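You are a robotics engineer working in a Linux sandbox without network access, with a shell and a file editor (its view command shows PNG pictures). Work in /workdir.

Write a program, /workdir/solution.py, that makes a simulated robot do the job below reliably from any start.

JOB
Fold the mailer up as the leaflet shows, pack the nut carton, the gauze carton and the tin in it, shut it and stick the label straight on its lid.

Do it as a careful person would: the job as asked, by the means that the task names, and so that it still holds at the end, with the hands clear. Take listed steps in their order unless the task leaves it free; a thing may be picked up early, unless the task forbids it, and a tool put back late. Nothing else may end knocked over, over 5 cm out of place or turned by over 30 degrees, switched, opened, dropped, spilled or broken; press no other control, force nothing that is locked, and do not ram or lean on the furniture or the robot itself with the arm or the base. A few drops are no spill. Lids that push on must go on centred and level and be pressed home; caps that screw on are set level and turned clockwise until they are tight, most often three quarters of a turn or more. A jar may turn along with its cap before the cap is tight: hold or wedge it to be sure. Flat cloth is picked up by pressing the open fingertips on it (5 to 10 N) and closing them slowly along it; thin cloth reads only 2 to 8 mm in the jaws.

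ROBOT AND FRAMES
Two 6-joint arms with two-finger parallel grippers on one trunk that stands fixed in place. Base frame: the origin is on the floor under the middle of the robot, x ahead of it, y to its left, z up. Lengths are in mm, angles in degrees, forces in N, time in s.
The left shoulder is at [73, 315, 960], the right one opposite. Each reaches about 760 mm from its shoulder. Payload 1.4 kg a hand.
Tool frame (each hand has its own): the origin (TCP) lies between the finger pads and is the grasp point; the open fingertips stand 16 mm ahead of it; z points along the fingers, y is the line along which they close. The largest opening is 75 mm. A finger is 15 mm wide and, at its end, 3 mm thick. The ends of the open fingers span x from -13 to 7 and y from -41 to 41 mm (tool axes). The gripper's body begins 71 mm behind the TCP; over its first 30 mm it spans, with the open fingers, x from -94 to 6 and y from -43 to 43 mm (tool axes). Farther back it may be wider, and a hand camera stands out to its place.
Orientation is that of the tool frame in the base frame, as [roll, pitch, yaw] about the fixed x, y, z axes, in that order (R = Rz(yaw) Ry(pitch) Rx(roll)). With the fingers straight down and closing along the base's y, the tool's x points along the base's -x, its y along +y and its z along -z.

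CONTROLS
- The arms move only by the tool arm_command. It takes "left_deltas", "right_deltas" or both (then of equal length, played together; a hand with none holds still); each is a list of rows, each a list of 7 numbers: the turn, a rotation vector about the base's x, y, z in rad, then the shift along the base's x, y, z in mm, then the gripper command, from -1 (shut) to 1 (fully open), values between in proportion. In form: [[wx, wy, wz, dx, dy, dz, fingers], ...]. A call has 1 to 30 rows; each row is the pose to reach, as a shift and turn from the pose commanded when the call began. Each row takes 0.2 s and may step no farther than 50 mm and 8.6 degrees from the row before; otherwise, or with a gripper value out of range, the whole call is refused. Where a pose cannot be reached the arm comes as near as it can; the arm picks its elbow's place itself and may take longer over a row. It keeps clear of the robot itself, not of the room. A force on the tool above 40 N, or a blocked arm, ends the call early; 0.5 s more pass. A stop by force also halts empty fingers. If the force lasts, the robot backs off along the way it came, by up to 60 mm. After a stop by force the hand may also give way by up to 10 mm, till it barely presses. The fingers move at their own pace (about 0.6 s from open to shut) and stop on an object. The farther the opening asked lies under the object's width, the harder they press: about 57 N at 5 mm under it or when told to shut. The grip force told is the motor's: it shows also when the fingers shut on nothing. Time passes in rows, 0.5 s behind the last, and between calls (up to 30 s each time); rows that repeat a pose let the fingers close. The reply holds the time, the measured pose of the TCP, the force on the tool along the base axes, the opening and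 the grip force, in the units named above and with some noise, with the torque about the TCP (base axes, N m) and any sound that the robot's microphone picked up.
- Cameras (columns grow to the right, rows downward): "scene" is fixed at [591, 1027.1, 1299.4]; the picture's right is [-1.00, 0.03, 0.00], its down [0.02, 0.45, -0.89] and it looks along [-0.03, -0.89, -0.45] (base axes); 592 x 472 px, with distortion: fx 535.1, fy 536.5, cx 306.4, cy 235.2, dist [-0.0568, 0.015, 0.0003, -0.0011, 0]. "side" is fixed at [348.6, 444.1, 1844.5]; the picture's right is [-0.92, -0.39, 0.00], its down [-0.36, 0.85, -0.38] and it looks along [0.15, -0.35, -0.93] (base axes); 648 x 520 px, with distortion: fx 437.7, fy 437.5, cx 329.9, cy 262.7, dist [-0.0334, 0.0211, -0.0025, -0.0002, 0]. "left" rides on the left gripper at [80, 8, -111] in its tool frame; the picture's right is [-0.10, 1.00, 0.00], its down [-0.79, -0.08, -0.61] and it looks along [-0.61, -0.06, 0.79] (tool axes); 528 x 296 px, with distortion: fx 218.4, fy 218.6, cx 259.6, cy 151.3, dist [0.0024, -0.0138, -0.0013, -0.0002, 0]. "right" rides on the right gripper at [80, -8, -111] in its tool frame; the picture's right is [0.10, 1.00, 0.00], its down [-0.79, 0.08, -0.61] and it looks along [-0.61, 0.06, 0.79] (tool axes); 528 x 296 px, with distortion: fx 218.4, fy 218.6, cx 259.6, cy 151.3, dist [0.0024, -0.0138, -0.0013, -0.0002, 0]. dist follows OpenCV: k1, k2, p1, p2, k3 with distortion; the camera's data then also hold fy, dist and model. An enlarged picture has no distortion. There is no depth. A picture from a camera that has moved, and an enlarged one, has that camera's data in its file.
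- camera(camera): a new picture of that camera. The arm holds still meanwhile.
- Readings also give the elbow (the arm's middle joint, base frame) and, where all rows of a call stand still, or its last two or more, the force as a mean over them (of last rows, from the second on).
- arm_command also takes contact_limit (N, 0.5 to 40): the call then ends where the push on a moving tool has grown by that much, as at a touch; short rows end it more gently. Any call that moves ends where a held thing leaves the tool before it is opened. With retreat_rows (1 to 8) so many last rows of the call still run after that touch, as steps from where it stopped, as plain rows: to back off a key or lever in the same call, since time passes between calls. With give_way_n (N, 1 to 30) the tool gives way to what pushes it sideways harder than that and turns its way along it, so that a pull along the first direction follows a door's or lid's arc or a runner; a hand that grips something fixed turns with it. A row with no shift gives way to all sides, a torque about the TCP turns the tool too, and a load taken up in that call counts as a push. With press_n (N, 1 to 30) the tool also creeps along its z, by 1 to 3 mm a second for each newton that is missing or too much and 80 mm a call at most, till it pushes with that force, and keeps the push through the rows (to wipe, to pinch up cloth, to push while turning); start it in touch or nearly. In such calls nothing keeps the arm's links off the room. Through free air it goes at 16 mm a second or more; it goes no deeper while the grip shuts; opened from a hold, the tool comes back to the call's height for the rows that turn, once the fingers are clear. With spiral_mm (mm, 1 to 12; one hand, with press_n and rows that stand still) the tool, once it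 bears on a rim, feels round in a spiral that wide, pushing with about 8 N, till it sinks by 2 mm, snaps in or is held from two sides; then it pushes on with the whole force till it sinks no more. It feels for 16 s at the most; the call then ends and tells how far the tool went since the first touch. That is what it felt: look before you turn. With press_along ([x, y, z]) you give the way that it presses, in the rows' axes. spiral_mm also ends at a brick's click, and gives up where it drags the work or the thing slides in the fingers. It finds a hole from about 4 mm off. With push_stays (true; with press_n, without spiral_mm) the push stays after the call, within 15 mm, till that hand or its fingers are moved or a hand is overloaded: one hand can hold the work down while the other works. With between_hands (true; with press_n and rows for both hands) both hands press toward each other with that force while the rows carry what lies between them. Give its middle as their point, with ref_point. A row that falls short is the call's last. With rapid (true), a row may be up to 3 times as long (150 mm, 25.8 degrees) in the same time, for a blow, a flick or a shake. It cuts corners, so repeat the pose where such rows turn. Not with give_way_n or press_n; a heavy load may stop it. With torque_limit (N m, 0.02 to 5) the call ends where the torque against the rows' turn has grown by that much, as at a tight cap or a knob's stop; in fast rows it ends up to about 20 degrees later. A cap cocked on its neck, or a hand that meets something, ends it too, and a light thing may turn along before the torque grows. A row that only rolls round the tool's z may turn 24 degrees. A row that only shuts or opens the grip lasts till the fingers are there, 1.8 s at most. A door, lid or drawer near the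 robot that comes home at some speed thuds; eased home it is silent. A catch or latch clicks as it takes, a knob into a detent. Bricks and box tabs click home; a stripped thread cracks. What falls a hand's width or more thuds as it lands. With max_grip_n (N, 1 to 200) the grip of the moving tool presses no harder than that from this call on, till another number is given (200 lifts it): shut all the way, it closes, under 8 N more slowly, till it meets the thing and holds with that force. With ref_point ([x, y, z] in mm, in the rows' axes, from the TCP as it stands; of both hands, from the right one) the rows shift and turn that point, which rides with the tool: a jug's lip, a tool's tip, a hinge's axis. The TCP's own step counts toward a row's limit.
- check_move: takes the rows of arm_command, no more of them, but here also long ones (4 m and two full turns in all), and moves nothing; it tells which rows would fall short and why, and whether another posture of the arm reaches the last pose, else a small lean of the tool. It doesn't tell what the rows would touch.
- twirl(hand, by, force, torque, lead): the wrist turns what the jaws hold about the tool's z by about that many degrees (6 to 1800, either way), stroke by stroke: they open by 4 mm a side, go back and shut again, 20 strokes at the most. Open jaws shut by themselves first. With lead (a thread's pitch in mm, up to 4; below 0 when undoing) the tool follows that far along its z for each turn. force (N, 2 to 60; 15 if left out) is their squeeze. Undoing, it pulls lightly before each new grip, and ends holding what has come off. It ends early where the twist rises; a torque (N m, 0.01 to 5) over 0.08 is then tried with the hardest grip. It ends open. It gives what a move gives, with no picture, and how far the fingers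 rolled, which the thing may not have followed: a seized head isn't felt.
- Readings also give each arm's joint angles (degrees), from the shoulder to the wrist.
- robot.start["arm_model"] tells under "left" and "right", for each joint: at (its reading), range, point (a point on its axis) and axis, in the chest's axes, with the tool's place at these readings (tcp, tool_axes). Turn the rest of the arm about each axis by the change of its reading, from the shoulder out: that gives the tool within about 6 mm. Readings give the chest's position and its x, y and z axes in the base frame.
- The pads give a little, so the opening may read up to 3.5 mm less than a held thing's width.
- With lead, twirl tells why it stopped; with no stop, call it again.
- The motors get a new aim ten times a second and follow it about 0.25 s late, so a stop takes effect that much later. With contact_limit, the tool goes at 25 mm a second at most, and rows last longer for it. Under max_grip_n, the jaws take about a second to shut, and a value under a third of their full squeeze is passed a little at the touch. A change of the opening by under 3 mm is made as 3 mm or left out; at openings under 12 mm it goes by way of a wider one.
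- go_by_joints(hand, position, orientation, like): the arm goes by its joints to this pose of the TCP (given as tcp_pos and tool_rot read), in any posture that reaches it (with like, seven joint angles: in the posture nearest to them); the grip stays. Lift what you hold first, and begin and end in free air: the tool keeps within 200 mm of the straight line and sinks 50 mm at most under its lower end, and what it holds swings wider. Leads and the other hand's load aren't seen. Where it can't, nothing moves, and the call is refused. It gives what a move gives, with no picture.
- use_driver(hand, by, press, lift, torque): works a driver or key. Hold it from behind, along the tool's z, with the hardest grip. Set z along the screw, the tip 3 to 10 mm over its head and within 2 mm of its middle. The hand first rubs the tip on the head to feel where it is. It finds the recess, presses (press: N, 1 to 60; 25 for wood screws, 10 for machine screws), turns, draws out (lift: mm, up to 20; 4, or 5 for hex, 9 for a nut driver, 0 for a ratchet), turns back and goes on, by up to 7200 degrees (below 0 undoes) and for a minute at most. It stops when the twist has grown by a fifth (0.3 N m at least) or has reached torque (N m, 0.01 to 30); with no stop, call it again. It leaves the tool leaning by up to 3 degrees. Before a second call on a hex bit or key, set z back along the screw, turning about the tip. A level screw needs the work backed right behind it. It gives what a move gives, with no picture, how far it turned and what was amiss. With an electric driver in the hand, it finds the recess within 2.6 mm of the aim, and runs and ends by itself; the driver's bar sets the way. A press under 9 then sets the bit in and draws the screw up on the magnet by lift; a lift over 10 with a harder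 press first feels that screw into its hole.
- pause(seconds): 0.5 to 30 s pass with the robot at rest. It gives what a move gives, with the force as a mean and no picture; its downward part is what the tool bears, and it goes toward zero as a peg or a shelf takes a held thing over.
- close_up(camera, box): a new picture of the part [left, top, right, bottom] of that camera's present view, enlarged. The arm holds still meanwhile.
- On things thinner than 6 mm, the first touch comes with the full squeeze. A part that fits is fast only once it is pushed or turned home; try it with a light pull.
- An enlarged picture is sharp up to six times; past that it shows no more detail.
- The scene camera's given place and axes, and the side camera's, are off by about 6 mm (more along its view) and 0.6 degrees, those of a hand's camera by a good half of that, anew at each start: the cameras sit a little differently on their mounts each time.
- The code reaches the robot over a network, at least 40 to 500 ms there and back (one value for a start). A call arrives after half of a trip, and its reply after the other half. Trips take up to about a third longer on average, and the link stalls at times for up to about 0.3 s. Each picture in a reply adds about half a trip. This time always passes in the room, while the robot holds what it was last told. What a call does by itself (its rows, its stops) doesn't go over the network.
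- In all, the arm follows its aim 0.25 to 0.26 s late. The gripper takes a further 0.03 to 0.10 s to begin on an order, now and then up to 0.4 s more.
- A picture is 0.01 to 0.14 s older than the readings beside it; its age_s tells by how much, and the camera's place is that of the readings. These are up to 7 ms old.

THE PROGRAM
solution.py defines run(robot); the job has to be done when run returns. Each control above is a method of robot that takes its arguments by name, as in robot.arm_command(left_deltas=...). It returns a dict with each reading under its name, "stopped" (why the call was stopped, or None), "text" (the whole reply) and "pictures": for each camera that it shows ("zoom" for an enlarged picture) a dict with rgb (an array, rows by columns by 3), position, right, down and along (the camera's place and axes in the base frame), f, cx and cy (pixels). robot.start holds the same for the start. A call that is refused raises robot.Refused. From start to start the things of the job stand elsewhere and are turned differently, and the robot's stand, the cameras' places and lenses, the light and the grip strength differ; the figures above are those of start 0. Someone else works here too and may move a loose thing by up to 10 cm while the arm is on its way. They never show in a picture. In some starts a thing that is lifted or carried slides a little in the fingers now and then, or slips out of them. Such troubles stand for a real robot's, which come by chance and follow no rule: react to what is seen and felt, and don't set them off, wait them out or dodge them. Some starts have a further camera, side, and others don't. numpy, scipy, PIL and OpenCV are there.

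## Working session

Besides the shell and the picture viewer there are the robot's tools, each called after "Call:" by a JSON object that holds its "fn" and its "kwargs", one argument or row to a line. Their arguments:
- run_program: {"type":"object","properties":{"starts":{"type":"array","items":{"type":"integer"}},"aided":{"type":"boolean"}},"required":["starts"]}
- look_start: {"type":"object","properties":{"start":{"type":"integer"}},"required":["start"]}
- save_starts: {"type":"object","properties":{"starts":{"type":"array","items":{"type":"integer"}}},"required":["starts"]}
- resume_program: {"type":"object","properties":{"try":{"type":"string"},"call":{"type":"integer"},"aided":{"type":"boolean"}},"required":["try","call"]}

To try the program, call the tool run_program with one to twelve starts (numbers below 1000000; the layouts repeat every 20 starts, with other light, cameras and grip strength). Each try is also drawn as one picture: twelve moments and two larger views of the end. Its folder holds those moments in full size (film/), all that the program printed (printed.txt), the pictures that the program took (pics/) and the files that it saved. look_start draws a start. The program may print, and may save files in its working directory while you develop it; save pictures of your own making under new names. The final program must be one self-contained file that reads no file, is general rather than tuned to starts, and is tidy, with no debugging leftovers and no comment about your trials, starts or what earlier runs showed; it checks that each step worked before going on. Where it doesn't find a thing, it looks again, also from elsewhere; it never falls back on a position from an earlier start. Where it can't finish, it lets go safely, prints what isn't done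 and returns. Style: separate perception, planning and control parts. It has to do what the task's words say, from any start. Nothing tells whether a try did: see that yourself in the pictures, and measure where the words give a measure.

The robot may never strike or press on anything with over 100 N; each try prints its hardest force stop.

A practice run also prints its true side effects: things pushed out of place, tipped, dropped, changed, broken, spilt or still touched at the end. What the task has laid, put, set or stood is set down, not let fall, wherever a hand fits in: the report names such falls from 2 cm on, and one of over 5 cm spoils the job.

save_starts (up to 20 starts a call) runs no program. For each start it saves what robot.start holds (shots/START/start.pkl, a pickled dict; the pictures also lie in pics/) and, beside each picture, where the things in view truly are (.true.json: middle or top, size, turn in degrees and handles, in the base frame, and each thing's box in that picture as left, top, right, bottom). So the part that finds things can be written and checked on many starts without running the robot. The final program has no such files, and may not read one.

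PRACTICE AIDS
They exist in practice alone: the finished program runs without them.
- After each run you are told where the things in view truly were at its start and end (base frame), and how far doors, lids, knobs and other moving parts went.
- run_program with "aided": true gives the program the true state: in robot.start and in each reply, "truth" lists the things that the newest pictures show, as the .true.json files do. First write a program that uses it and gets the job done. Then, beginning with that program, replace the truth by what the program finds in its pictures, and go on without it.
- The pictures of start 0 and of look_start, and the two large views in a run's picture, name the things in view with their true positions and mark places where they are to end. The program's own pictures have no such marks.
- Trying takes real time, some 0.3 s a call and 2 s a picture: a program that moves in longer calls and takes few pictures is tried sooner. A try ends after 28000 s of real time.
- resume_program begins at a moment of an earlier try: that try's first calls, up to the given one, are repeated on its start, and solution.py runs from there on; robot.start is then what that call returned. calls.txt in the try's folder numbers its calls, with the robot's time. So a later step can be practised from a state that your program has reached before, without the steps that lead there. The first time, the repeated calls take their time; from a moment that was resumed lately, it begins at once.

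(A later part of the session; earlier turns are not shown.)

```bash
cd /workdir && cat src/geo.py src/ctl.py; sed -n '/class DevJob/,$p' src/dev.py | cut -c1-220
```

```text
import re
from contextlib import suppress
from functools import lru_cache, partial
from heapq import heappop, heappush
from itertools import count, product

import cv2
import numpy as np
from scipy.ndimage import maximum_filter
from scipy.optimize import least_squares, nnls
from scipy.spatial import ConvexHull
from scipy.spatial.transform import Rotation

TABLE = 740.0
UP = np.array([0.0, 0.0, 1.0])


def vec(*v):
    return np.array(v, float)


def unit(v):
    v = np.asarray(v, float)
    return v / np.linalg.norm(v)


def rot(axis, degrees):
    return cv2.Rodrigues(unit(axis) * np.radians(degrees))[0]


def rot_of(rotvec):
    return cv2.Rodrigues(np.asarray(rotvec, float))[0]


def rotvec_of(R):
    return Rotation.from_matrix(R).as_rotvec()


def frame(R=None, p=None):
    T = np.eye(4)
    if R is not None:
        T[:3, :3] = R
    if p is not None:
        T[:3, 3] = p
    return T


def about(pivot, axis, degrees):
    R = rot(axis, degrees)
    return frame(R, pivot - R @ pivot)


def inverse(T):
    return frame(T[:3, :3].T, -T[:3, :3].T @ T[:3, 3])


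def apply(T, points):
    return np.asarray(points, float) @ T[:3, :3].T + T[:3, 3]


def flat_frame(x, y, yaw, z=TABLE):
    return frame(rot(UP, yaw), (x, y, z))


def yaw_of(T):
    return np.degrees(np.arctan2(T[1, 0], T[0, 0]))


def wrap(a, period=360.0):
    return (a + period / 2) % period - period / 2


def blend(A, B, s):
    return frame(rot_of(s * rotvec_of(B[:3, :3] @ A[:3, :3].T)) @ A[:3, :3], (1 - s) * A[:3, 3] + s * B[:3, 3])


def apart(A, B):
    """Distance (mm) and angle (degrees) between two poses."""
    return (np.linalg.norm(A[:3, 3] - B[:3, 3]),
            np.degrees(np.linalg.norm(rotvec_of(B[:3, :3] @ A[:3, :3].T))))


def aim(z, x):
    """Tool orientation with the fingers along z and the camera's side towards x."""
    z = unit(z)
    y = unit(np.cross(z, x))
    return np.column_stack([np.cross(y, z), y, z])


BASE = {'left': vec(60, 300, 960), 'right': vec(60, -300, 960)}
SIDE = {'left': 1.0, 'right': -1.0}
LIMITS = np.array([[-148, 173], [-88, 118], [2, 175], [-88, 88], [2, 178], [-118, 118]], float)
UPPER, FORE, FORE_BEND, WRIST = 264.0, np.hypot(245, 60), np.arctan2(60, 245), 74.0
WRIST_IN_TOOL = vec(-44, 0, -166.3)


def joints_for(hand, T):
    """Joint angles (degrees) that put the tool at T, or None out of reach."""
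    w = apply(T, WRIST_IN_TOOL) - BASE[hand]
    swing = np.arctan2(w[1], w[0])
    c, s = np.cos(swing), np.sin(swing)
    R = np.array([[c, s, 0], [-s, c, 0], [0, 0, 1]]) @ T[:3, :3]
    pitch = np.arctan2(-R[2, 2], R[0, 2])
    yaw = np.arcsin(np.clip(R[1, 2], -1, 1))
    roll = np.arctan2(R[1, 0], R[1, 1])
    r = np.hypot(w[0], w[1]) - 20 - WRIST * np.cos(pitch)
    z = w[2] + WRIST * np.sin(pitch)
    bend = (r * r + z * z - UPPER ** 2 - FORE ** 2) / (2 * UPPER * FORE)
    if abs(bend) > 1:
        return None
    bend = np.arccos(bend)
    q2 = np.arctan2(r, z) - np.arctan2(FORE * np.sin(bend), UPPER + FORE * np.cos(bend))
    q3 = bend + FORE_BEND
    q4 = pitch - q2 - (q3 - np.pi / 2)
    k = SIDE[hand]
    return np.degrees([-k * swing, q2, q3, q4, np.pi / 2 + k * yaw, -k * roll])


def link_frames(hand, q):
    """Frames after each of the six joints, then the tool's."""
    k = SIDE[hand]
    steps = [(BASE[hand], UP, -k * q[0]), ((20, 0, 0), (0, 1, 0), q[1]), ((0, 0, UPPER), (0, 1, 0), q[2] - 90),
             ((245, 0, 60), (0, 1, 0), q[3]), ((WRIST, 0, 0), UP, k * (q[4] - 90)), ((0, 0, 0), (1, 0, 0), -k * q[5])]
    T, out = np.eye(4), []
    for p, axis, angle in steps:
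        T = T @ frame(rot(axis, angle), p)
        out.append(T)
    return out + [T @ frame(rot((0, 1, 0), 90), (166.3, 0, -44))]


DEAD_UP, DEAD_DOWN = vec(.33, 1.28, .72, .75, .72, .55), vec(.33, 1.4, 1.1, .75, .72, .55)


def read_pose(reply, hand):
    return frame(Rotation.from_euler('xyz', reply[hand + '_tool_rot'], degrees=True).as_matrix(), reply[hand + '_tcp_pos'])


def row_between(start, end, gap):
    return np.r_[rotvec_of(end[:3, :3] @ start[:3, :3].T), end[:3, 3] - start[:3, 3], np.clip(gap / 37.5 - 1, -1, 1)].tolist()


def lead(heading):
    """How far a joint's aim has to run ahead of it to overcome its friction."""
    return heading * np.where(heading > 0, DEAD_UP, DEAD_DOWN)


class Rig:
    """Drives the soft arms to true poses, and takes pictures."""

    def __init__(self, robot, world):
        self.robot, self.world, self.reply = robot, world, robot.start
        self.aimed = {h: read_pose(self.reply, h) for h in HANDS}
        self.heading = {h: np.zeros(6) for h in HANDS}
        self.gap = {h: min(75.0, self.reply[h + '_finger_gap']) for h in HANDS}
        self.push = {h: np.zeros(3) for h in HANDS}
        self.sounds, self.adrift, self.laden = [], set(), set()
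        for hand in HANDS:
            MOUNTS[hand] = inverse(self.aimed[hand]) @ View(robot.start['pictures'][hand]).given
        self.cameras = {name: View(p, name, self.postures()) for name, p in robot.start['pictures'].items()}
        self.goal = {h: self.tool(h) for h in HANDS}

    def joints(self, hand):
        q = joints_for(hand, read_pose(self.reply, hand))
        coarse = np.delete(np.array(self.reply[hand + '_joint angles'], float), 2)
        return coarse if q is None or np.abs(q - coarse).max() > 0.5 else (q + coarse) / 2

    def posture(self, hand):
        return Posture(hand, self.joints(hand), self.heading[hand], max(0.0, self.reply[hand + '_finger_gap']))

    def postures(self):
        return {h: self.posture(h) for h in HANDS}

    def tool(self, hand):
        return self.world.tool(self.posture(hand))

    def tip(self, hand):
        return apply(self.tool(hand), TIP)

    def force(self, hand):
        return np.array(self.reply.get(hand + '_mean force', self.reply[hand + '_ft_force']), float)

    def met_nothing(self, hand):
        """Whether the pushing fingertips have run ahead of their goal as they do in free air."""
        push = self.push[hand]
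        return (self.tip(hand) - apply(self.goal[hand], TIP)) @ push > 2.2 * push @ push

    def opening(self, hand):
        return self.reply[hand + '_finger_gap']

    def squeeze(self, hand):
        return self.reply[hand + '_finger_force']

    def _joints_to_read(self, hand, pose, heading, error):
        """The joint readings at which the tool truly has this pose; error is the last known read-to-true step."""
        for _ in range(2):
            read = pose @ inverse(error)
            q = joints_for(hand, read)
            if q is None:
                raise Failed(f'the {hand} arm cannot reach {np.round(pose[:3, 3])}')
            error = inverse(read) @ self.world.tool(Posture(hand, q, heading, 0))
        exact = joints_for(hand, pose @ inverse(error))
        return q if exact is None else exact, error

    def _aims(self, hand, goals):
        """Poses to command for these goals, ahead of them by the joints' friction and the push; with the headings."""
        last, heading, out = self.joints(hand), self.heading[hand].copy(), []
        error = inverse(link_frames(hand, last)[-1]) @ self.tool(hand)
        play = self.world.x[self.world.at[hand]][18:24]
        for goal in goals:
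            q, error = self._joints_to_read(hand, goal.pose, heading, error)
            turned = np.where(np.abs(q - last) > 0.12, np.sign(q - last), heading)
            q += (turned - heading) * play
            last = np.where((q - last) * turned > 0, q, last)
            heading = turned
            aim = np.clip(q + lead(heading) + strain(hand, q, goal.push), LIMITS[:, 0] + .7, LIMITS[:, 1] - .7)
            out.append((link_frames(hand, aim)[-1], goal.gap, heading))
        return out

    def _resample(self, paths, speed, turn):
        """Cut the hands' paths, which have equally many goals, into rows of at most this length and turn."""
        rows = {h: [] for h in paths}
        last = {h: Goal(self.goal[h], self.gap[h], self.push[h]) for h in paths}
        for i in range(max(map(len, paths.values()))):
            ends = {h: p[min(i, len(p) - 1)] for h, p in paths.items()}
            ends = {h: g if isinstance(g, Goal) else Goal(g) for h, g in ends.items()}
            parts = 1 + int(max(max(*np.divide(apart(last[h].pose, ends[h].pose), (speed, turn)),
                                    np.linalg.norm(ends[h].push - last[h].push) / 2) for h in paths))
            for h, b in ends.items():
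                a = last[h]
                gap = a.gap if b.gap is None else b.gap
                rows[h] += [Goal(blend(a.pose, b.pose, s), a.gap + s * (gap - a.gap), a.push + s * (b.push - a.push))
                            for s in np.arange(1, parts + 1) / parts]
                last[h] = rows[h][-1]
        return rows

    def _send(self, aims, **options):
        """Play rows of (pose, opening, heading). A call also ends where card gives in the fingers or a single row is
        out of reach; the rows then go on."""
        mishaps = 0
        while any(aims.values()):
            steps = {h: [] for h in aims}
            for row in zip(*aims.values()):
                before = [steps[h][-1][0] if steps[h] else self.aimed[h] for h in aims]
                parts = 1 + int(max(max(np.divide(apart(A, end[0]), (48, 8.3))) for A, end in zip(before, row)))
                for h, A, (B, *rest) in zip(aims, before, row):
                    steps[h] += [(blend(A, B, (k + 1) / parts), *rest) for k in range(parts)]
            rows = {h + '_deltas': [row_between(self.aimed[h], P, gap) for P, gap, _ in steps[h][:30]] for h in aims}
            self.reply = self.robot.arm_command(**rows, **options)
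            self.after_call()
            text, stopped = self.reply['text'], self.reply['stopped']
            short = {h for h in steps if h + ' hand out of reach' in text}
            ended = re.search(r'row (\d+)', text) if stopped or short else None
            done = int(ended[1]) if ended else 30
            aims = {h: todo[done:] or todo[-1:] * bool(stopped) for h, todo in steps.items()}
            for h, todo in steps.items():
                self.aimed[h], self.gap[h], self.heading[h] = todo[:max(1, done - (h in short))][-1]
            self.adrift |= short
            if stopped:
                for h in HANDS:
                    aims.setdefault(h, [(self.aimed[h], self.gap[h], self.heading[h])] * max(map(len, aims.values())))
                    self.aimed[h] = read_pose(self.reply, h)
            mishaps += 1 if 'left the tool' in text and not self.laden else 9 * bool(stopped) + 2 * len(short)
            if mishaps > 8:
                for h in HANDS if stopped else short:
                    self.goal[h], self.push[h] = self.tool(h), np.zeros(3)
                    self.adrift.add(h)
                raise Failed(stopped or 'a pose is out of reach')

    def after_call(self):
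        for line in self.reply['text'].splitlines():
            if line.startswith('heard:'):
                self.sounds += [sound.strip() for sound in line[6:].split(',')]

    def move(self, paths, speed=25.0, turn=6.0, dwell=1, **options):
        """Lead one hand or both through goals (or bare poses). Speed and turn are per row."""
        rows = self._resample(paths, speed, turn)
        aims = {h: self._aims(h, r) for h, r in rows.items()}
        for h, r in rows.items():
            self.goal[h], self.push[h] = r[-1].pose, r[-1].push
        self._send({h: a + a[-1:] * dwell for h, a in aims.items()}, **options)

    def grip(self, hand, gap, force=200):
        """Move only the fingers. Returns the opening at which they end."""
        self._send({hand: [(self.aimed[hand], gap, self.heading[hand])] * (8 if gap == 0 else 3)}, max_grip_n=force)
        return self.opening(hand)

    def regain(self, hand):
        """After a call that ended early the commanded pose is unsure: in free air, command it anew. Returns whether
        that was needed."""
        aim = joints_for(hand, self.aimed[hand])
        if hand not in self.adrift and aim is not None and np.abs(aim - self.joints(hand)).max() < 2.5:
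            return False
        pose = read_pose(self.reply, hand)
        try:
            self.reply = self.robot.go_by_joints(
                hand=hand, position=pose[:3, 3].tolist(),
                orientation=Rotation.from_matrix(pose[:3, :3]).as_euler('xyz', degrees=True).tolist())
        except self.robot.Refused:
            return False
        self.aimed[hand], self.goal[hand] = pose, self.tool(hand)
        self.adrift.discard(hand)
        return True

    def wait(self, seconds):
        self.reply = self.robot.pause(seconds=seconds)
        self.after_call()

    def settle(self, hand, within=1.0, tries=4):
        """In free air, nudge the joints until the fingertip is this near its goal. Returns how near it is."""
        for attempt in range(tries + 1):
            miss = np.linalg.norm(self.tip(hand) - apply(self.goal[hand], TIP))
            if miss <= within or attempt == tries:
                return miss
            now, heading = self.joints(hand), self.heading[hand]
            frames = link_frames(hand, now)
            q, _ = self._joints_to_read(hand, self.goal[hand], heading, inverse(frames[6]) @ self.tool(hand))
            levers = np.radians(joint_levers(hand, frames, apply(frames[6], TIP))).T
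            wanted, best = apply(self.goal[hand], TIP) - self.tip(hand), None
            for flips in np.ndindex(2, 1, 2, 2, 2, 1):
                way = np.where(flips, -1, 1) * np.where(heading == 0, 1, heading)
                A = np.vstack([levers, np.eye(6) * 0.6]) * way
                size, cost = nnls(A, np.r_[wanted, 0.6 * (q - now)])
                cost += 0.35 * sum(flips)
                if best is None or cost < best[0]:
                    best = cost, way, size * way
            _, way, change = best
            play = self.world.x[self.world.at[hand]][18:24]
            aim = np.where(way == heading, joints_for(hand, self.aimed[hand]), now + lead(way) + 2 * play * way) + change
            aim = np.clip(aim, LIMITS[:, 0] + .7, LIMITS[:, 1] - .7)
            self._send({hand: [(link_frames(hand, aim)[-1], self.gap[hand], way)] * 2})

    def picture(self, camera, around=None):
        """A new view; with points to keep in it, an enlarged one."""
        if around is None:
            picture = self.robot.camera(camera=camera)['pictures'][camera]
        else:
            whole = self.cameras[camera]
            whole.postures = self.postures()
            pixels = whole.project(around, self.world.camera_pose(whole))
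            low = np.clip(pixels.min(0) - 4, 0, whole.size - 40)
            high = np.clip(pixels.max(0) + 4, low + 40, whole.size)
            picture = self.robot.close_up(camera=camera, box=[int(v) for v in (*low, *high)])['pictures']['zoom']
        return self.world.adopt(View(picture, camera, self.postures()))
class DevJob(Job):
    off=vec(0,0);dyaw=0;aided=True;nlook=0;merit=0;last=''
    def trace(s,tag,hand):
        if tag.split()[0] in('near','seen','shows','label','FAILED'): print('  ',tag,*[s.merit]*(tag[0] in 'sl'))
        else: s.rig.say(tag,[hand])
    def survey(s):
        views,tips=Job.survey(s);s.rig.record(views+tips,'survey');w=s.world;m=s.rig.truth.get('mailer')
        if m: s.off=w.x[:2]-m['centre'][:2];s.dyaw=wrap(w.x[5]-m['yaw'])
        print('off',s.off,round(s.dyaw,1),'sd',np.sqrt(np.diag(w.cov))[[0,1,5]],'edge',s.table_edge,'leaflet',s.planner.solids.get('leaflet',np.zeros((1,1)))[:,0].min().round())
    def true_pose(s,n):
        t=s.rig.truth[n];return flat_frame(*(t['centre'][:2]+s.off),t['yaw']+90*(n=='nut carton'),LABEL_LEVEL if n=='label' else TABLE+BOARD)
    def see(s,views):
        r,w=s.rig,s.world;m=r.truth.get('mailer');s.nlook+=1;t=time.process_time();e=w.folds
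        r.record(views,f'look{s.nlook}',former=s.former);fit=Job.see(s,views);f=w.folds
        print(f'look{s.nlook} fit {fit:.2f} {time.process_time()-t:.0f}s',w.x[[0,1,5]].round(),*[f'{abbr(k)}={a:.0f}' for k,a in f.items() if abs(a-s.former[k])>3 or abs(a-e[k])>8],'|',
          *([np.round(apply(w.panels()['base'],(0,0,1.5))[:2]-s.off-m['centre'][:2]),round(wrap(w.x[5]-m['yaw']-s.dyaw))] if 'mailer' in r.named else []),*[f'ERR {abbr(k)}={f[k]:.0f}/{a:.0f}' for k,a in r.fresh.items() i
        r.keep(views[0],True,str(s.nlook));return fit
    def peer(s,*a):
        v=Job.peer(s,*a);s.rig.record([v],'peer');s.rig.keep(v,False,'peer');return v
    def locate(s,h,n):
        P=Job.locate(s,h,n)
        if n in s.rig.truth: D=inverse(s.true_pose(n))@P;print('   located',n,D[:3,3],round(wrap(yaw_of(D),180)))
        return P
    def items(s):
        if 'tin' not in s.rig.truth: return
        w,r=s.world,s.rig
        print('   things',[(n[:3],apply(inverse(w.ground),r.truth[n]['centre']+vec(*s.off,0)).round().tolist(),round(wrap(r.truth[n]['yaw']-w.x[5],180))) for n in (*ITEMS,'label') if n in r.truth])
    def go(s,first='survey',last=None):
        names=[f.__name__ for f in Job.STEPS]
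        for n in names[names.index(first):]:
            if n!=first: s.ck(n)
            print('==',n,f'{time.time()-T0:.0f}s cpu {time.process_time():.0f}s');getattr(s,n)()
            if n in('pack_items','stick_label'): s.items()
            if n==last: break
    def ck(s,n): s.rig.checkpoint(n,dict(job={k:v for k,v in s.__dict__.items() if k not in('rig','world','planner')},solids=s.planner.solids,laden=s.planner.laden))
def resumed(robot):
    if 'CKS' in globals():
        t=robot.start.get('time_s') or robot.pause(seconds=0.5)['time_s'];globals()['CK']=CKS[min(CKS,key=lambda k:abs(k-t))]
    w,r=restore(robot,CK);j=DevJob(r);j.__dict__.update(r.extra['job']);0
    if type(j.holding)==set: j.holding=dict.fromkeys(j.holding,'back')
    for n,v in r.extra['solids'].items(): j.planner.avoid(n,v)
    return j
def fresh(robot):
    r=DevRig(robot,World());r.note(robot.start);return DevJob(r)
T0=time.time();_print=print;TAIL=[]
def print(*a,**k):
    with open('log.txt','a') as f: _print(*a,**k,file=f)
    if LOUD: _print(*a,**k)
LOUD=__name__=='lib'
_choose=Planner.choose
def _why(s,hand,options,path,arms=np.zeros((0,3)),**k):
    try: return _choose(s,hand,options,path,arms,**k)
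    except Failed as e:
        if isinstance(path,list):
            print('  ',e,len(path));k=int(str(e).split()[-4])
            for st in path[max(0,k-1):k+1]:
                A=inverse(s.world.ground)@_why(s,hand,options,st,arms)[1][0].pose;print('   alone z',A[:3,2],'x',A[:3,0],apply(A,TIP))
            raise
        rows=[];E=np.zeros((0,3));rooms={}
        for o in [options[i] for i in s.random.permutation(len(options))[:400]]:
            row=[]
            for g in path(*o[1:]):
                q=joints_for(hand,g.pose);key=str((g.folds,g.touch))
                if key not in rooms: rooms[key]=s.room(g.folds,g.touch)
                row.append([-99,0,0,0] if q is None else [s.joint_room(hand,q,g.push),s.clearance(hand,q,g.gap,E,E),s.clearance(hand,q,g.gap,rooms[key],E),s.clearance(hand,q,g.gap,E,arms)])
            if not row: continue
            row=np.array(row);rows.append((np.minimum(row.min(0),0)[[0,2,3]].sum(),row,path(*o[1:])))
        for sc,row,gs in sorted(rows,key=lambda r:-r[0])[:2]:
            g=gs[row[:,0].argmin()];A=inverse(s.world.ground)@g.pose
            print('  why',hand,'z',A[:3,2],'x',A[:3,0],'[joint,self,room,arms]',row.min(0).round(),'at',row.argmin(0),'of',len(row),'q',joints_for(hand,g.pose))
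            g=gs[row[:,2].argmin()];d={n:hand_shape(hand,round(g.gap)).distances(g.pose,s.mailer_cloud(g.folds,[n]))-HAND_MARGINS for n in PANELS if n not in g.touch}
            print('     gap',round(g.gap),{n:(int(v.argmin()),round(v.min())) for n,v in d.items() if v.min()<2})
        raise
Planner.choose=_why

_match=match_thing
def match_thing(*a):
    o=_match(*a);DevJob.merit=round(float(o[0]),2);return o
def guarded(f):
    def g(robot):
        import traceback
        try: f(robot)
        except Exception as e:
            for p in {print,_print}: p('EXC',repr(e),*[f'{t.name}:{t.lineno}' for t in traceback.extract_tb(e.__traceback__)][3:])
    return g
def load(f):
    o=[];f=open(f,'rb')
    while 1:
        try:o.append(pickle.load(f))
        except EOFError: return o
def reload(d):
    MOUNTS.update(d['mounts']);w=World();w.x,w.cov=d['x'].copy(),d['cov'].copy()
    vs=[View(dict(v['pic'],rgb=cv2.imdecode(v['pic']['rgb'],1)),v['camera'],{h:Posture(h,*p) for h,p in v['post'].items()}) for v in d['views']]
    w.palettes=dict(d.get('pal',{}))
    for v in vs: w.adopt(v)
    return w,vs
def sheet(ims,name='/tmp/m.jpg',cols=3,size=(528,296)):
    ims=[cv2.resize(i,size,interpolation=cv2.INTER_AREA) for i in ims];ims+=[ims[0]*0]*(-len(ims)%cols)
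    cv2.imwrite(name,np.vstack([np.hstack(ims[i:i+cols]) for i in range(0,len(ims),cols)])[...,::-1])
```

```bash
cd /workdir && ./mk.sh < /tmp/full.py && timeout 550 ./fk.sh 21 2>&1 | tail -5 | cut -c1-200; cat fk.sh
```

```text
== shut_lid 29s cpu 29s
== stick_label 31s cpu 31s
   located label [0. 0. 0.] 0
   things [('gau', [-307.0, 200.0, 18.0], -28), ('tin', [-343.0, 131.0, 18.0], -28), ('nut', [-271.0, 266.0, 18.0], -28), ('lab', [341.0, 8.0, 75.0], 6)]
calls 447 pics 176 sim 1425 cpu 32
#!/bin/bash
cd /workdir; OMP_NUM_THREADS=1 python3 fake.py $1 2>&1 | grep -v '^ *[~^]' | awk '/^  File/{f=$0;getline;l=$0;next} {if(l!=""){print f;print l;l=""} print}'
```

Call:
{"fn": "run_program", "kwargs": {
  "starts": [100,101,102,103,106,107,110,113,114,116,119,109],
  "aided": true
}}

```text
start 100: the program ran to its end; ended at 2158 s after 780 calls; force stops 0; side effects: none; picture: runs/094_start100/film.png
truly, at the start (base frame, mm): mailer middle [549.0, 41.0, 741.0], turned 35.0 degrees; nut carton middle [437.0, 471.0, 758.0], turned -121.0 degrees; mailer inside top [546.0, 45.0, 743.0], turned 35.0 degrees; gauze carton middle [502.0, 433.0, 758.0], turned -121.0 degrees; tin middle [568.0, 392.0, 758.0], turned -121.0 degrees; label middle [517.0, -347.0, 815.0], turned -104.0 degrees; label feeder middle [557.0, -357.0, 777.0], turned -104.0 degrees; mailer left inner wall middle [384.0, -75.0, 741.0], turned to 0.0 degrees (shut 90.0, open 0.0); order parts board middle [502.0, 433.0, 745.0], turned -121.0 degrees; mailer tuck flap middle [398.0, 255.0, 741.0], turned to -0.0 degrees (shut 90.0, open 0.0); mailer left wall top middle [416.0, -53.0, 741.0], turned to 0.0 degrees (shut 90.0, open 0.0); mailer left front ear middle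 [510.0, -93.0, 741.0], turned to -0.0 degrees (shut 90.0, open 0.0); mailer left outer wall middle [447.0, -30.0, 741.0], turned to -0.0 degrees (shut 90.0, open 0.0)
truly, at the end (base frame, mm): mailer middle [401.0, 3.0, 741.0], turned -80.0 degrees; nut carton middle [396.0, 35.0, 751.0], turned -169.0 degrees; mailer inside top [405.0, 3.0, 743.0], turned -80.0 degrees; gauze carton middle [435.0, -16.0, 751.0], turned -79.0 degrees; tin middle [389.0, -26.0, 751.0], turned -108.0 degrees; label middle [408.0, -13.0, 812.0], turned -80.0 degrees; mailer left wall top middle [386.0, 86.0, 813.0], turned to 82.3 degrees (shut 90.0, open 0.0); mailer lid middle [402.0, 3.0, 810.0], turned to 91.5 degrees (shut 90.0, open 0.0); mailer left lid wing middle [390.0, 79.0, 784.0], turned to 89.2 degrees (shut 90.0, open 0.0); mailer left inner wall middle [387.0, 83.0, 778.0], turned to 97.0 degrees (shut 90.0, open 0.0); mailer left outer wall middle [386.0, 90.0, 777.0], turned to 89.7 degrees (shut 90.0, open 0.0); mailer left front ear middle [356.0, 81.0, 776.0], turned to 89.5 degrees (shut 90.0, open 0.0); mailer left back ear middle [415.0, 92.0, 775.0], turned to 89.5 degrees (shut 90.0, open 0.0); mailer back wall middle [454.0, 12.0, 777.0], turned to 91.0 degrees (shut 90.0, open 0.0); mailer right wall top middle [416.0, -81.0, 813.0], turned to 86.7 degrees (shut 90.0, open 0.0); mailer tuck flap middle [351.0, -6.0, 776.0], turned to 88.2 degrees (shut 90.0, open 0.0)
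truly, parts that move: mailer left inner wall turns from 90 (shut) to 0 (open) degrees: 0 at the start, -1.5 to 99.1 on the way, 97 at the end; mailer tuck flap turns from 90 (shut) to 0 (open) degrees: -0 at the start, -1.8 to 125.9 on the way, 88.2 at the end; mailer left wall top turns from 90 (shut) to 0 (open) degrees: 0 at the start, -0.3 to 98.2 on the way, 82.3 at the end; mailer left front ear turns from 90 (shut) to 0 (open) degrees: -0 at the start, -22.8 to 153 on the way, 89.5 at the end; mailer left outer wall turns from 90 (shut) to 0 (open) degrees: -0 at the start, -0 to 89.7 on the way, 89.7 at the end; mailer left back ear turns from 90 (shut) to 0 (open) degrees: 0 at the start, -1.3 to 160.2 on the way, 89.5 at the end; mailer left lid wing turns from 90 (shut) to 0 (open) degrees: 0 at the start, 0 to 144.5 on the way, 89.2 at the end; mailer lid turns from 90 (shut) to 0 (open) degrees: -0 at the start, -2.8 to 91.5 on the way, 91.5 at the end

start 101: the program ran to its end; ended at 1861 s after 723 calls; force stops 0; side effects: none; picture: runs/094_start101/film.png
truly, at the start (base frame, mm): mailer middle [404.0, -60.0, 741.0], turned -97.0 degrees; nut carton middle [609.0, 330.0, 758.0], turned 74.0 degrees; mailer inside top [408.0, -60.0, 743.0], turned -97.0 degrees; gauze carton middle [537.0, 351.0, 758.0], turned 74.0 degrees; tin middle [462.0, 372.0, 758.0], turned 74.0 degrees; label middle [484.0, -322.0, 815.0], turned -72.0 degrees; mailer front wall middle [315.0, -49.0, 741.0], turned to 0.0 degrees (shut 90.0, open 0.0); mailer right front ear middle [303.0, -157.0, 741.0], turned to -0.0 degrees (shut 90.0, open 0.0); mailer right outer wall middle [388.0, -183.0, 741.0], turned to -0.0 degrees (shut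 90.0, open 0.0); mailer left front ear middle [330.0, 59.0, 741.0], turned to -0.0 degrees (shut 90.0, open 0.0); mailer right wall top middle [384.0, -222.0, 741.0], turned to 0.0 degrees (shut 90.0, open 0.0); mailer left outer wall middle [419.0, 63.0, 741.0], turned to -0.0 degrees (shut 90.0, open 0.0); mailer back wall middle [493.0, -71.0, 741.0], turned to -0.0 degrees (shut 90.0, open 0.0); mailer right back ear middle [478.0, -179.0, 741.0], turned to 0.0 degrees (shut 90.0, open 0.0); mailer right inner wall middle [379.0, -259.0, 741.0], turned to 0.0 degrees (shut 90.0, open 0.0); mailer left wall top middle [424.0, 102.0, 741.0], turned to 0.0 degrees (shut 90.0, open 0.0)
truly, at the end (base frame, mm): mailer middle [401.0, 11.0, 741.0], turned -77.0 degrees; nut carton middle [394.0, 41.0, 751.0], turned 12.0 degrees; mailer inside top [405.0, 11.0, 743.0], turned -77.0 degrees; gauze carton middle [436.0, -9.0, 751.0], turned 103.0 degrees; tin middle [391.0, -19.0, 751.0], turned 86.0 degrees; label middle [408.0, -8.0, 812.0], turned -79.0 degrees; mailer left wall top middle [383.0, 94.0, 813.0], turned to 81.1 degrees (shut 90.0, open 0.0); mailer lid middle [402.0, 11.0, 810.0], turned to 91.5 degrees (shut 90.0, open 0.0); mailer left lid wing middle [386.0, 86.0, 784.0], turned to 89.2 degrees (shut 90.0, open 0.0); mailer left inner wall middle [384.0, 90.0, 779.0], turned to 98.2 degrees (shut 90.0, open 0.0); mailer left outer wall middle [382.0, 97.0, 777.0], turned to 89.7 degrees (shut 90.0, open 0.0); mailer left front ear middle [353.0, 87.0, 776.0], turned to 89.5 degrees (shut 90.0, open 0.0); mailer left back ear middle [411.0, 100.0, 775.0], turned to 89.5 degrees (shut 90.0, open 0.0); mailer tuck flap middle [351.0, -1.0, 776.0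], turned to 88.2 degrees (shut 90.0, open 0.0); mailer front wall middle [348.0, -1.0, 777.0], turned to 89.3 degrees (shut 90.0, open 0.0); mailer back wall middle [453.0, 22.0, 777.0], turned to 91.1 degrees (shut 90.0, open 0.0)
truly, parts that move: mailer front wall turns from 90 (shut) to 0 (open) degrees: 0 at the start, 0 to 143.7 on the way, 89.3 at the end; mailer right front ear turns from 90 (shut) to 0 (open) degrees: -0 at the start, -19.6 to 152.1 on the way, 89.5 at the end; mailer right outer wall turns from 90 (shut) to 0 (open) degrees: -0 at the start, -0 to 90.4 on the way, 89.7 at the end; mailer left front ear turns from 90 (shut) to 0 (open) degrees: -0 at the start, -19.6 to 153.3 on the way, 89.5 at the end; mailer right wall top turns from 90 (shut) to 0 (open) degrees: 0 at the start, -3.1 to 99.1 on the way, 82.7 at the end; mailer left outer wall turns from 90 (shut) to 0 (open) degrees: -0 at the start, -0 to 90.3 on the way, 89.7 at the end; mailer back wall turns from 90 (shut) to 0 (open) degrees: -0 at the start, -0 to 91.1 on the way, 91.1 at the end; mailer right back ear turns from 90 (shut) to 0 (open) degrees: 0 at the start, -4.2 to 165.8 on the way, 89.5 at the end

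start 102: the program ran to its end; ended at 1731 s after 759 calls; force stops 0; side effects: none; picture: runs/094_start102/film.png
truly, at the start (base frame, mm): mailer middle [486.0, 130.0, 741.0], turned -148.0 degrees; nut carton middle [454.0, 446.0, 758.0], turned 98.0 degrees; mailer inside top [488.0, 127.0, 743.0], turned -148.0 degrees; gauze carton middle [380.0, 435.0, 758.0], turned 98.0 degrees; tin middle [303.0, 424.0, 758.0], turned 98.0 degrees; label middle [459.0, -263.0, 815.0], turned -83.0 degrees; mailer right inner wall middle [315.0, 24.0, 741.0], turned to 0.0 degrees (shut 90.0, open 0.0); mailer right wall top middle [347.0, 44.0, 741.0], turned to 0.0 degrees (shut 90.0, open 0.0); mailer right outer wall middle [381.0, 65.0, 741.0], turned to -0.0 degrees (shut 90.0, open 0.0); mailer right back ear middle [440.0, -2.0, 741.0], turned to 0.0 degrees (shut 90.0, open 0.0); mailer right front ear middle [347.0, 148.0, 741.0], turned to -0.0 degrees (shut 90.0, open 0.0); order parts board middle [380.0, 435.0, 745.0], turned 98.0 degrees; mailer front wall middle [439.0, 206.0, 741.0], turned to 0.0 degrees (shut 90.0, open 0.0); mailer right lid wing middle [491.0, -75.0, 741.0], turned to 0.0 degrees (shut 90.0, open 0.0); mailer back wall middle [533.0, 54.0, 741.0], turned to -0.0 degrees (shut 90.0, open 0.0); mailer left front ear middle [532.0, 262.0, 741.0], turned to -0.0 degrees (shut 90.0, open 0.0)
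truly, at the end (base frame, mm): mailer middle [405.0, 12.0, 741.0], turned -82.0 degrees; nut carton middle [400.0, 43.0, 751.0], turned 7.0 degrees; mailer inside top [409.0, 12.0, 743.0], turned -82.0 degrees; gauze carton middle [439.0, -10.0, 751.0], turned 98.0 degrees; tin middle [393.0, -16.0, 751.0], turned 62.0 degrees; label middle [410.0, -9.0, 812.0], turned -83.0 degrees; mailer lid middle [406.0, 12.0, 810.0], turned to 91.5 degrees (shut 90.0, open 0.0); mailer left wall top middle [394.0, 96.0, 813.0], turned to 81.7 degrees (shut 90.0, open 0.0); mailer left lid wing middle [397.0, 88.0, 784.0], turned to 89.2 degrees (shut 90.0, open 0.0); mailer left inner wall middle [394.0, 92.0, 779.0], turned to 97.6 degrees (shut 90.0, open 0.0); mailer left outer wall middle [393.0, 99.0, 777.0], turned to 89.7 degrees (shut 90.0, open 0.0); mailer left front ear middle [364.0, 92.0, 776.0], turned to 89.5 degrees (shut 90.0, open 0.0); mailer right wall top middle [417.0, -73.0, 813.0], turned to 81.3 degrees (shut 90.0, open 0.0); mailer left back ear middle [423.0, 100.0, 775.0], turned to 89.5 degrees (shut 90.0, open 0.0); mailer tuck flap middle [355.0, 4.0, 776.0], turned to 88.2 degrees (shut 90.0, open 0.0); mailer front wall middle [352.0, 4.0, 777.0], turned to 89.3 degrees (shut 90.0, open 0.0)
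truly, parts that move: mailer right inner wall turns from 90 (shut) to 0 (open) degrees: 0 at the start, -4 to 109.5 on the way, 98 at the end; mailer right wall top turns from 90 (shut) to 0 (open) degrees: 0 at the start, -2.5 to 98.7 on the way, 81.3 at the end; mailer right outer wall turns from 90 (shut) to 0 (open) degrees: -0 at the start, -0 to 90.4 on the way, 89.7 at the end; mailer right back ear turns from 90 (shut) to 0 (open) degrees: 0 at the start, -5.7 to 156.2 on the way, 89.5 at the end; mailer right front ear turns from 90 (shut) to 0 (open) degrees: -0 at the start, -21.8 to 153.9 on the way, 89.5 at the end; mailer front wall turns from 90 (shut) to 0 (open) degrees: 0 at the start, 0 to 144.5 on the way, 89.3 at the end; mailer right lid wing turns from 90 (shut) to 0 (open) degrees: 0 at the start, 0 to 145.4 on the way, 89.2 at the end; mailer back wall turns from 90 (shut) to 0 (open) degrees: -0 at the start, -0 to 91.1 on the way, 91 at the end

start 103: the program ran to its end; ended at 2138 s after 796 calls; force stops 0; side effects: none; picture: runs/094_start103/film.png
truly, at the start (base frame, mm): mailer middle [461.0, -60.0, 741.0], turned 45.0 degrees; nut carton middle [427.0, 253.0, 758.0], turned -97.0 degrees; mailer inside top [458.0, -57.0, 743.0], turned 45.0 degrees; gauze carton middle [501.0, 243.0, 758.0], turned -97.0 degrees; tin middle [578.0, 233.0, 758.0], turned -97.0 degrees; label middle [356.0, -349.0, 815.0], turned -82.0 degrees; mailer left back ear middle [321.0, -74.0, 741.0], turned to 0.0 degrees (shut 90.0, open 0.0); mailer left outer wall middle [373.0, -147.0, 741.0], turned to -0.0 degrees (shut 90.0, open 0.0); mailer left wall top middle [345.0, -174.0, 741.0], turned to 0.0 degrees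 (shut 90.0, open 0.0); mailer left lid wing middle [263.0, -7.0, 741.0], turned to 0.0 degrees (shut 90.0, open 0.0); mailer left inner wall middle [318.0, -201.0, 741.0], turned to 0.0 degrees (shut 90.0, open 0.0); mailer back wall middle [398.0, 4.0, 741.0], turned to -0.0 degrees (shut 90.0, open 0.0); mailer lid middle [336.0, 66.0, 741.0], turned to -0.0 degrees (shut 90.0, open 0.0); mailer left front ear middle [446.0, -199.0, 741.0], turned to -0.0 degrees (shut 90.0, open 0.0); mailer front wall middle [524.0, -123.0, 741.0], turned to 0.0 degrees (shut 90.0, open 0.0); mailer tuck flap middle [276.0, 126.0, 741.0], turned to -0.0 degrees (shut 90.0, open 0.0)
truly, at the end (base frame, mm): mailer middle [396.0, 5.0, 741.0], turned -80.0 degrees; nut carton middle [393.0, 39.0, 751.0], turned 11.0 degrees; mailer inside top [400.0, 6.0, 743.0], turned -80.0 degrees; gauze carton middle [430.0, -14.0, 751.0], turned -80.0 degrees; tin middle [384.0, -25.0, 751.0], turned -87.0 degrees; label middle [397.0, -12.0, 812.0], turned -79.0 degrees; mailer left wall top middle [381.0, 89.0, 813.0], turned to 83.1 degrees (shut 90.0, open 0.0); mailer lid middle [396.0, 5.0, 810.0], turned to 91.5 degrees (shut 90.0, open 0.0); mailer left lid wing middle [384.0, 82.0, 784.0], turned to 89.2 degrees (shut 90.0, open 0.0); mailer left inner wall middle [382.0, 86.0, 778.0], turned to 96.3 degrees (shut 90.0, open 0.0); mailer left outer wall middle [381.0, 93.0, 777.0], turned to 89.7 degrees (shut 90.0, open 0.0); mailer left front ear middle [351.0, 84.0, 776.0], turned to 89.5 degrees (shut 90.0, open 0.0); mailer left back ear middle [410.0, 94.0, 775.0], turned to 89.5 degrees (shut 90.0, open 0.0); mailer tuck flap middle [345.0, -3.0, 776.0], turned to 88.2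 degrees (shut 90.0, open 0.0); mailer front wall middle [342.0, -4.0, 777.0], turned to 89.3 degrees (shut 90.0, open 0.0); mailer back wall middle [448.0, 15.0, 777.0], turned to 91.0 degrees (shut 90.0, open 0.0)
truly, parts that move: mailer left back ear turns from 90 (shut) to 0 (open) degrees: 0 at the start, -1.3 to 162.1 on the way, 89.5 at the end; mailer left outer wall turns from 90 (shut) to 0 (open) degrees: -0 at the start, -0 to 90.4 on the way, 89.7 at the end; mailer left wall top turns from 90 (shut) to 0 (open) degrees: 0 at the start, -2.9 to 98.8 on the way, 83.1 at the end; mailer left lid wing turns from 90 (shut) to 0 (open) degrees: 0 at the start, 0 to 147.7 on the way, 89.2 at the end; mailer left inner wall turns from 90 (shut) to 0 (open) degrees: 0 at the start, -4.2 to 98.9 on the way, 96.3 at the end; mailer back wall turns from 90 (shut) to 0 (open) degrees: -0 at the start, -0 to 91.1 on the way, 91 at the end; mailer lid turns from 90 (shut) to 0 (open) degrees: -0 at the start, -6.3 to 91.5 on the way, 91.5 at the end; mailer left front ear turns from 90 (shut) to 0 (open) degrees: -0 at the start, -20.8 to 151.2 on the way, 89.5 at the end

start 106: the program ran to its end; ended at 1855 s after 774 calls; force stops 0; side effects: none; picture: runs/094_start106/film.png
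truly, at the start (base frame, mm): mailer middle [453.0, -60.0, 741.0], turned -71.0 degrees; nut carton middle [453.0, 258.0, 758.0], turned 80.0 degrees; mailer inside top [456.0, -59.0, 743.0], turned -71.0 degrees; gauze carton middle [379.0, 271.0, 758.0], turned 80.0 degrees; tin middle [302.0, 285.0, 758.0], turned 80.0 degrees; label middle [483.0, -370.0, 815.0], turned -104.0 degrees; order parts board middle [379.0, 271.0, 745.0], turned 80.0 degrees; mailer left inner wall middle [388.0, 130.0, 741.0], turned to 0.0 degrees (shut 90.0, open 0.0); mailer left wall top middle [400.0, 94.0, 741.0], turned to 0.0 degrees (shut 90.0, open 0.0); mailer left outer wall middle [413.0, 57.0, 741.0], turned to -0.0 degrees (shut 90.0, open 0.0); mailer left front ear middle [334.0, 15.0, 741.0], turned to -0.0 degrees (shut 90.0, open 0.0); label feeder middle [523.0, -380.0, 777.0], turned -104.0 degrees; mailer left back ear middle [501.0, 71.0, 741.0], turned to 0.0 degrees (shut 90.0, open 0.0); mailer right front ear middle [404.0, -192.0, 741.0], turned to -0.0 degrees (shut 90.0, open 0.0); mailer left lid wing middle [587.0, 94.0, 741.0], turned to 0.0 degrees (shut 90.0, open 0.0); mailer right inner wall middle [517.0, -251.0, 741.0], turned to 0.0 degrees (shut 90.0, open 0.0)
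truly, at the end (base frame, mm): mailer middle [412.0, 7.0, 741.0], turned -79.0 degrees; nut carton middle [406.0, 38.0, 751.0], turned -169.0 degrees; mailer inside top [416.0, 8.0, 743.0], turned -79.0 degrees; gauze carton middle [446.0, -14.0, 751.0], turned 101.0 degrees; tin middle [399.0, -25.0, 751.0], turned 90.0 degrees; label middle [421.0, -11.0, 812.0], turned -80.0 degrees; mailer lid middle [412.0, 7.0, 810.0], turned to 91.4 degrees (shut 90.0, open 0.0); mailer left wall top middle [395.0, 90.0, 813.0], turned to 80.5 degrees (shut 90.0, open 0.0); mailer left lid wing middle [399.0, 83.0, 784.0], turned to 89.2 degrees (shut 90.0, open 0.0); mailer left inner wall middle [396.0, 87.0, 779.0], turned to 98.8 degrees (shut 90.0, open 0.0); mailer left outer wall middle [395.0, 94.0, 777.0], turned to 89.7 degrees (shut 90.0, open 0.0); mailer left front ear middle [366.0, 84.0, 776.0], turned to 89.5 degrees (shut 90.0, open 0.0); mailer left back ear middle [424.0, 96.0, 775.0], turned to 89.5 degrees (shut 90.0, open 0.0); mailer right wall top middle [428.0, -77.0, 813.0], turned to 81.9 degrees (shut 90.0, open 0.0); mailer back wall middle [464.0, 17.0, 777.0], turned to 91.1 degrees (shut 90.0, open 0.0); mailer tuck flap middle [361.0, -3.0, 776.0], turned to 88.2 degrees (shut 90.0, open 0.0)
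truly, parts that move: mailer left inner wall turns from 90 (shut) to 0 (open) degrees: 0 at the start, -0.6 to 110.3 on the way, 98.8 at the end; mailer left wall top turns from 90 (shut) to 0 (open) degrees: 0 at the start, 0 to 98.7 on the way, 80.5 at the end; mailer left outer wall turns from 90 (shut) to 0 (open) degrees: -0 at the start, -0 to 90.3 on the way, 89.7 at the end; mailer left front ear turns from 90 (shut) to 0 (open) degrees: -0 at the start, -19.6 to 153.6 on the way, 89.5 at the end; mailer left back ear turns from 90 (shut) to 0 (open) degrees: 0 at the start, -1.4 to 147.2 on the way, 89.5 at the end; mailer right front ear turns from 90 (shut) to 0 (open) degrees: -0 at the start, -19.6 to 148.1 on the way, 89.5 at the end; mailer left lid wing turns from 90 (shut) to 0 (open) degrees: 0 at the start, 0 to 145.2 on the way, 89.2 at the end; mailer right inner wall turns from 90 (shut) to 0 (open) degrees: 0 at the start, -1.8 to 106.5 on the way, 97.4 at the end

start 107: the program ran to its end; ended at 1760 s after 773 calls; force stops 1, the hardest at 40 N; side effects: none; picture: runs/094_start107/film.png
truly, at the start (base frame, mm): mailer middle [482.0, 84.0, 741.0], turned -152.0 degrees; nut carton middle [422.0, 364.0, 758.0], turned -89.0 degrees; mailer inside top [484.0, 80.0, 743.0], turned -152.0 degrees; gauze carton middle [497.0, 365.0, 758.0], turned -89.0 degrees; tin middle [575.0, 366.0, 758.0], turned -89.0 degrees; label middle [471.0, -344.0, 815.0], turned -87.0 degrees; mailer right inner wall middle [305.0, -11.0, 741.0], turned to -0.0 degrees (shut 90.0, open 0.0); mailer right wall top middle [339.0, 7.0, 741.0], turned to -0.0 degrees (shut 90.0, open 0.0); mailer right outer wall middle [373.0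, 26.0, 741.0], turned to -0.0 degrees (shut 90.0, open 0.0); mailer right front ear middle [345.0, 110.0, 741.0], turned to -0.0 degrees (shut 90.0, open 0.0); mailer right back ear middle [428.0, -45.0, 741.0], turned to 0.0 degrees (shut 90.0, open 0.0); mailer right lid wing middle [474.0, -121.0, 741.0], turned to 0.0 degrees (shut 90.0, open 0.0); mailer front wall middle [440.0, 163.0, 741.0], turned to 0.0 degrees (shut 90.0, open 0.0); mailer back wall middle [525.0, 5.0, 741.0], turned to -0.0 degrees (shut 90.0, open 0.0); mailer lid middle [566.0, -73.0, 741.0], turned to -0.0 degrees (shut 90.0, open 0.0); mailer left front ear middle [537.0, 213.0, 741.0], turned to -0.0 degrees (shut 90.0, open 0.0)
truly, at the end (base frame, mm): mailer middle [406.0, 7.0, 741.0], turned -78.0 degrees; nut carton middle [396.0, 40.0, 751.0], turned -168.0 degrees; mailer inside top [410.0, 8.0, 743.0], turned -78.0 degrees; gauze carton middle [439.0, -13.0, 751.0], turned -78.0 degrees; tin middle [394.0, -23.0, 751.0], turned -77.0 degrees; label middle [412.0, -10.0, 812.0], turned -80.0 degrees; mailer left wall top middle [388.0, 90.0, 813.0], turned to 80.7 degrees (shut 90.0, open 0.0); mailer lid middle [406.0, 7.0, 810.0], turned to 91.5 degrees (shut 90.0, open 0.0); mailer left lid wing middle [391.0, 83.0, 784.0], turned to 89.2 degrees (shut 90.0, open 0.0); mailer left inner wall middle [388.0, 86.0, 779.0], turned to 98.6 degrees (shut 90.0, open 0.0); mailer left outer wall middle [387.0, 93.0, 777.0], turned to 89.7 degrees (shut 90.0, open 0.0); mailer left front ear middle [358.0, 84.0, 776.0], turned to 89.5 degrees (shut 90.0, open 0.0); mailer left back ear middle [416.0, 96.0, 775.0], turned to 89.5 degrees (shut 90.0, open 0.0); mailer back wall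 middle [458.0, 18.0, 777.0], turned to 91.0 degrees (shut 90.0, open 0.0); mailer tuck flap middle [355.0, -4.0, 776.0], turned to 88.1 degrees (shut 90.0, open 0.0); mailer front wall middle [352.0, -5.0, 777.0], turned to 89.3 degrees (shut 90.0, open 0.0)
truly, parts that move: mailer right inner wall turns from 90 (shut) to 0 (open) degrees: -0 at the start, -4.2 to 105 on the way, 96.8 at the end; mailer right wall top turns from 90 (shut) to 0 (open) degrees: -0 at the start, -2.8 to 99.5 on the way, 82.5 at the end; mailer right outer wall turns from 90 (shut) to 0 (open) degrees: -0 at the start, -0 to 90.4 on the way, 89.7 at the end; mailer right front ear turns from 90 (shut) to 0 (open) degrees: -0 at the start, -20.6 to 154.9 on the way, 89.5 at the end; mailer right back ear turns from 90 (shut) to 0 (open) degrees: 0 at the start, -5.8 to 159.5 on the way, 89.5 at the end; mailer right lid wing turns from 90 (shut) to 0 (open) degrees: 0 at the start, 0 to 147.1 on the way, 89.2 at the end; mailer front wall turns from 90 (shut) to 0 (open) degrees: 0 at the start, -1.3 to 144 on the way, 89.3 at the end; mailer back wall turns from 90 (shut) to 0 (open) degrees: -0 at the start, -0 to 102 on the way, 91 at the end

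start 110: the program ran to its end; ended at 1796 s after 743 calls; force stops 0; side effects: none; picture: runs/094_start110/film.png
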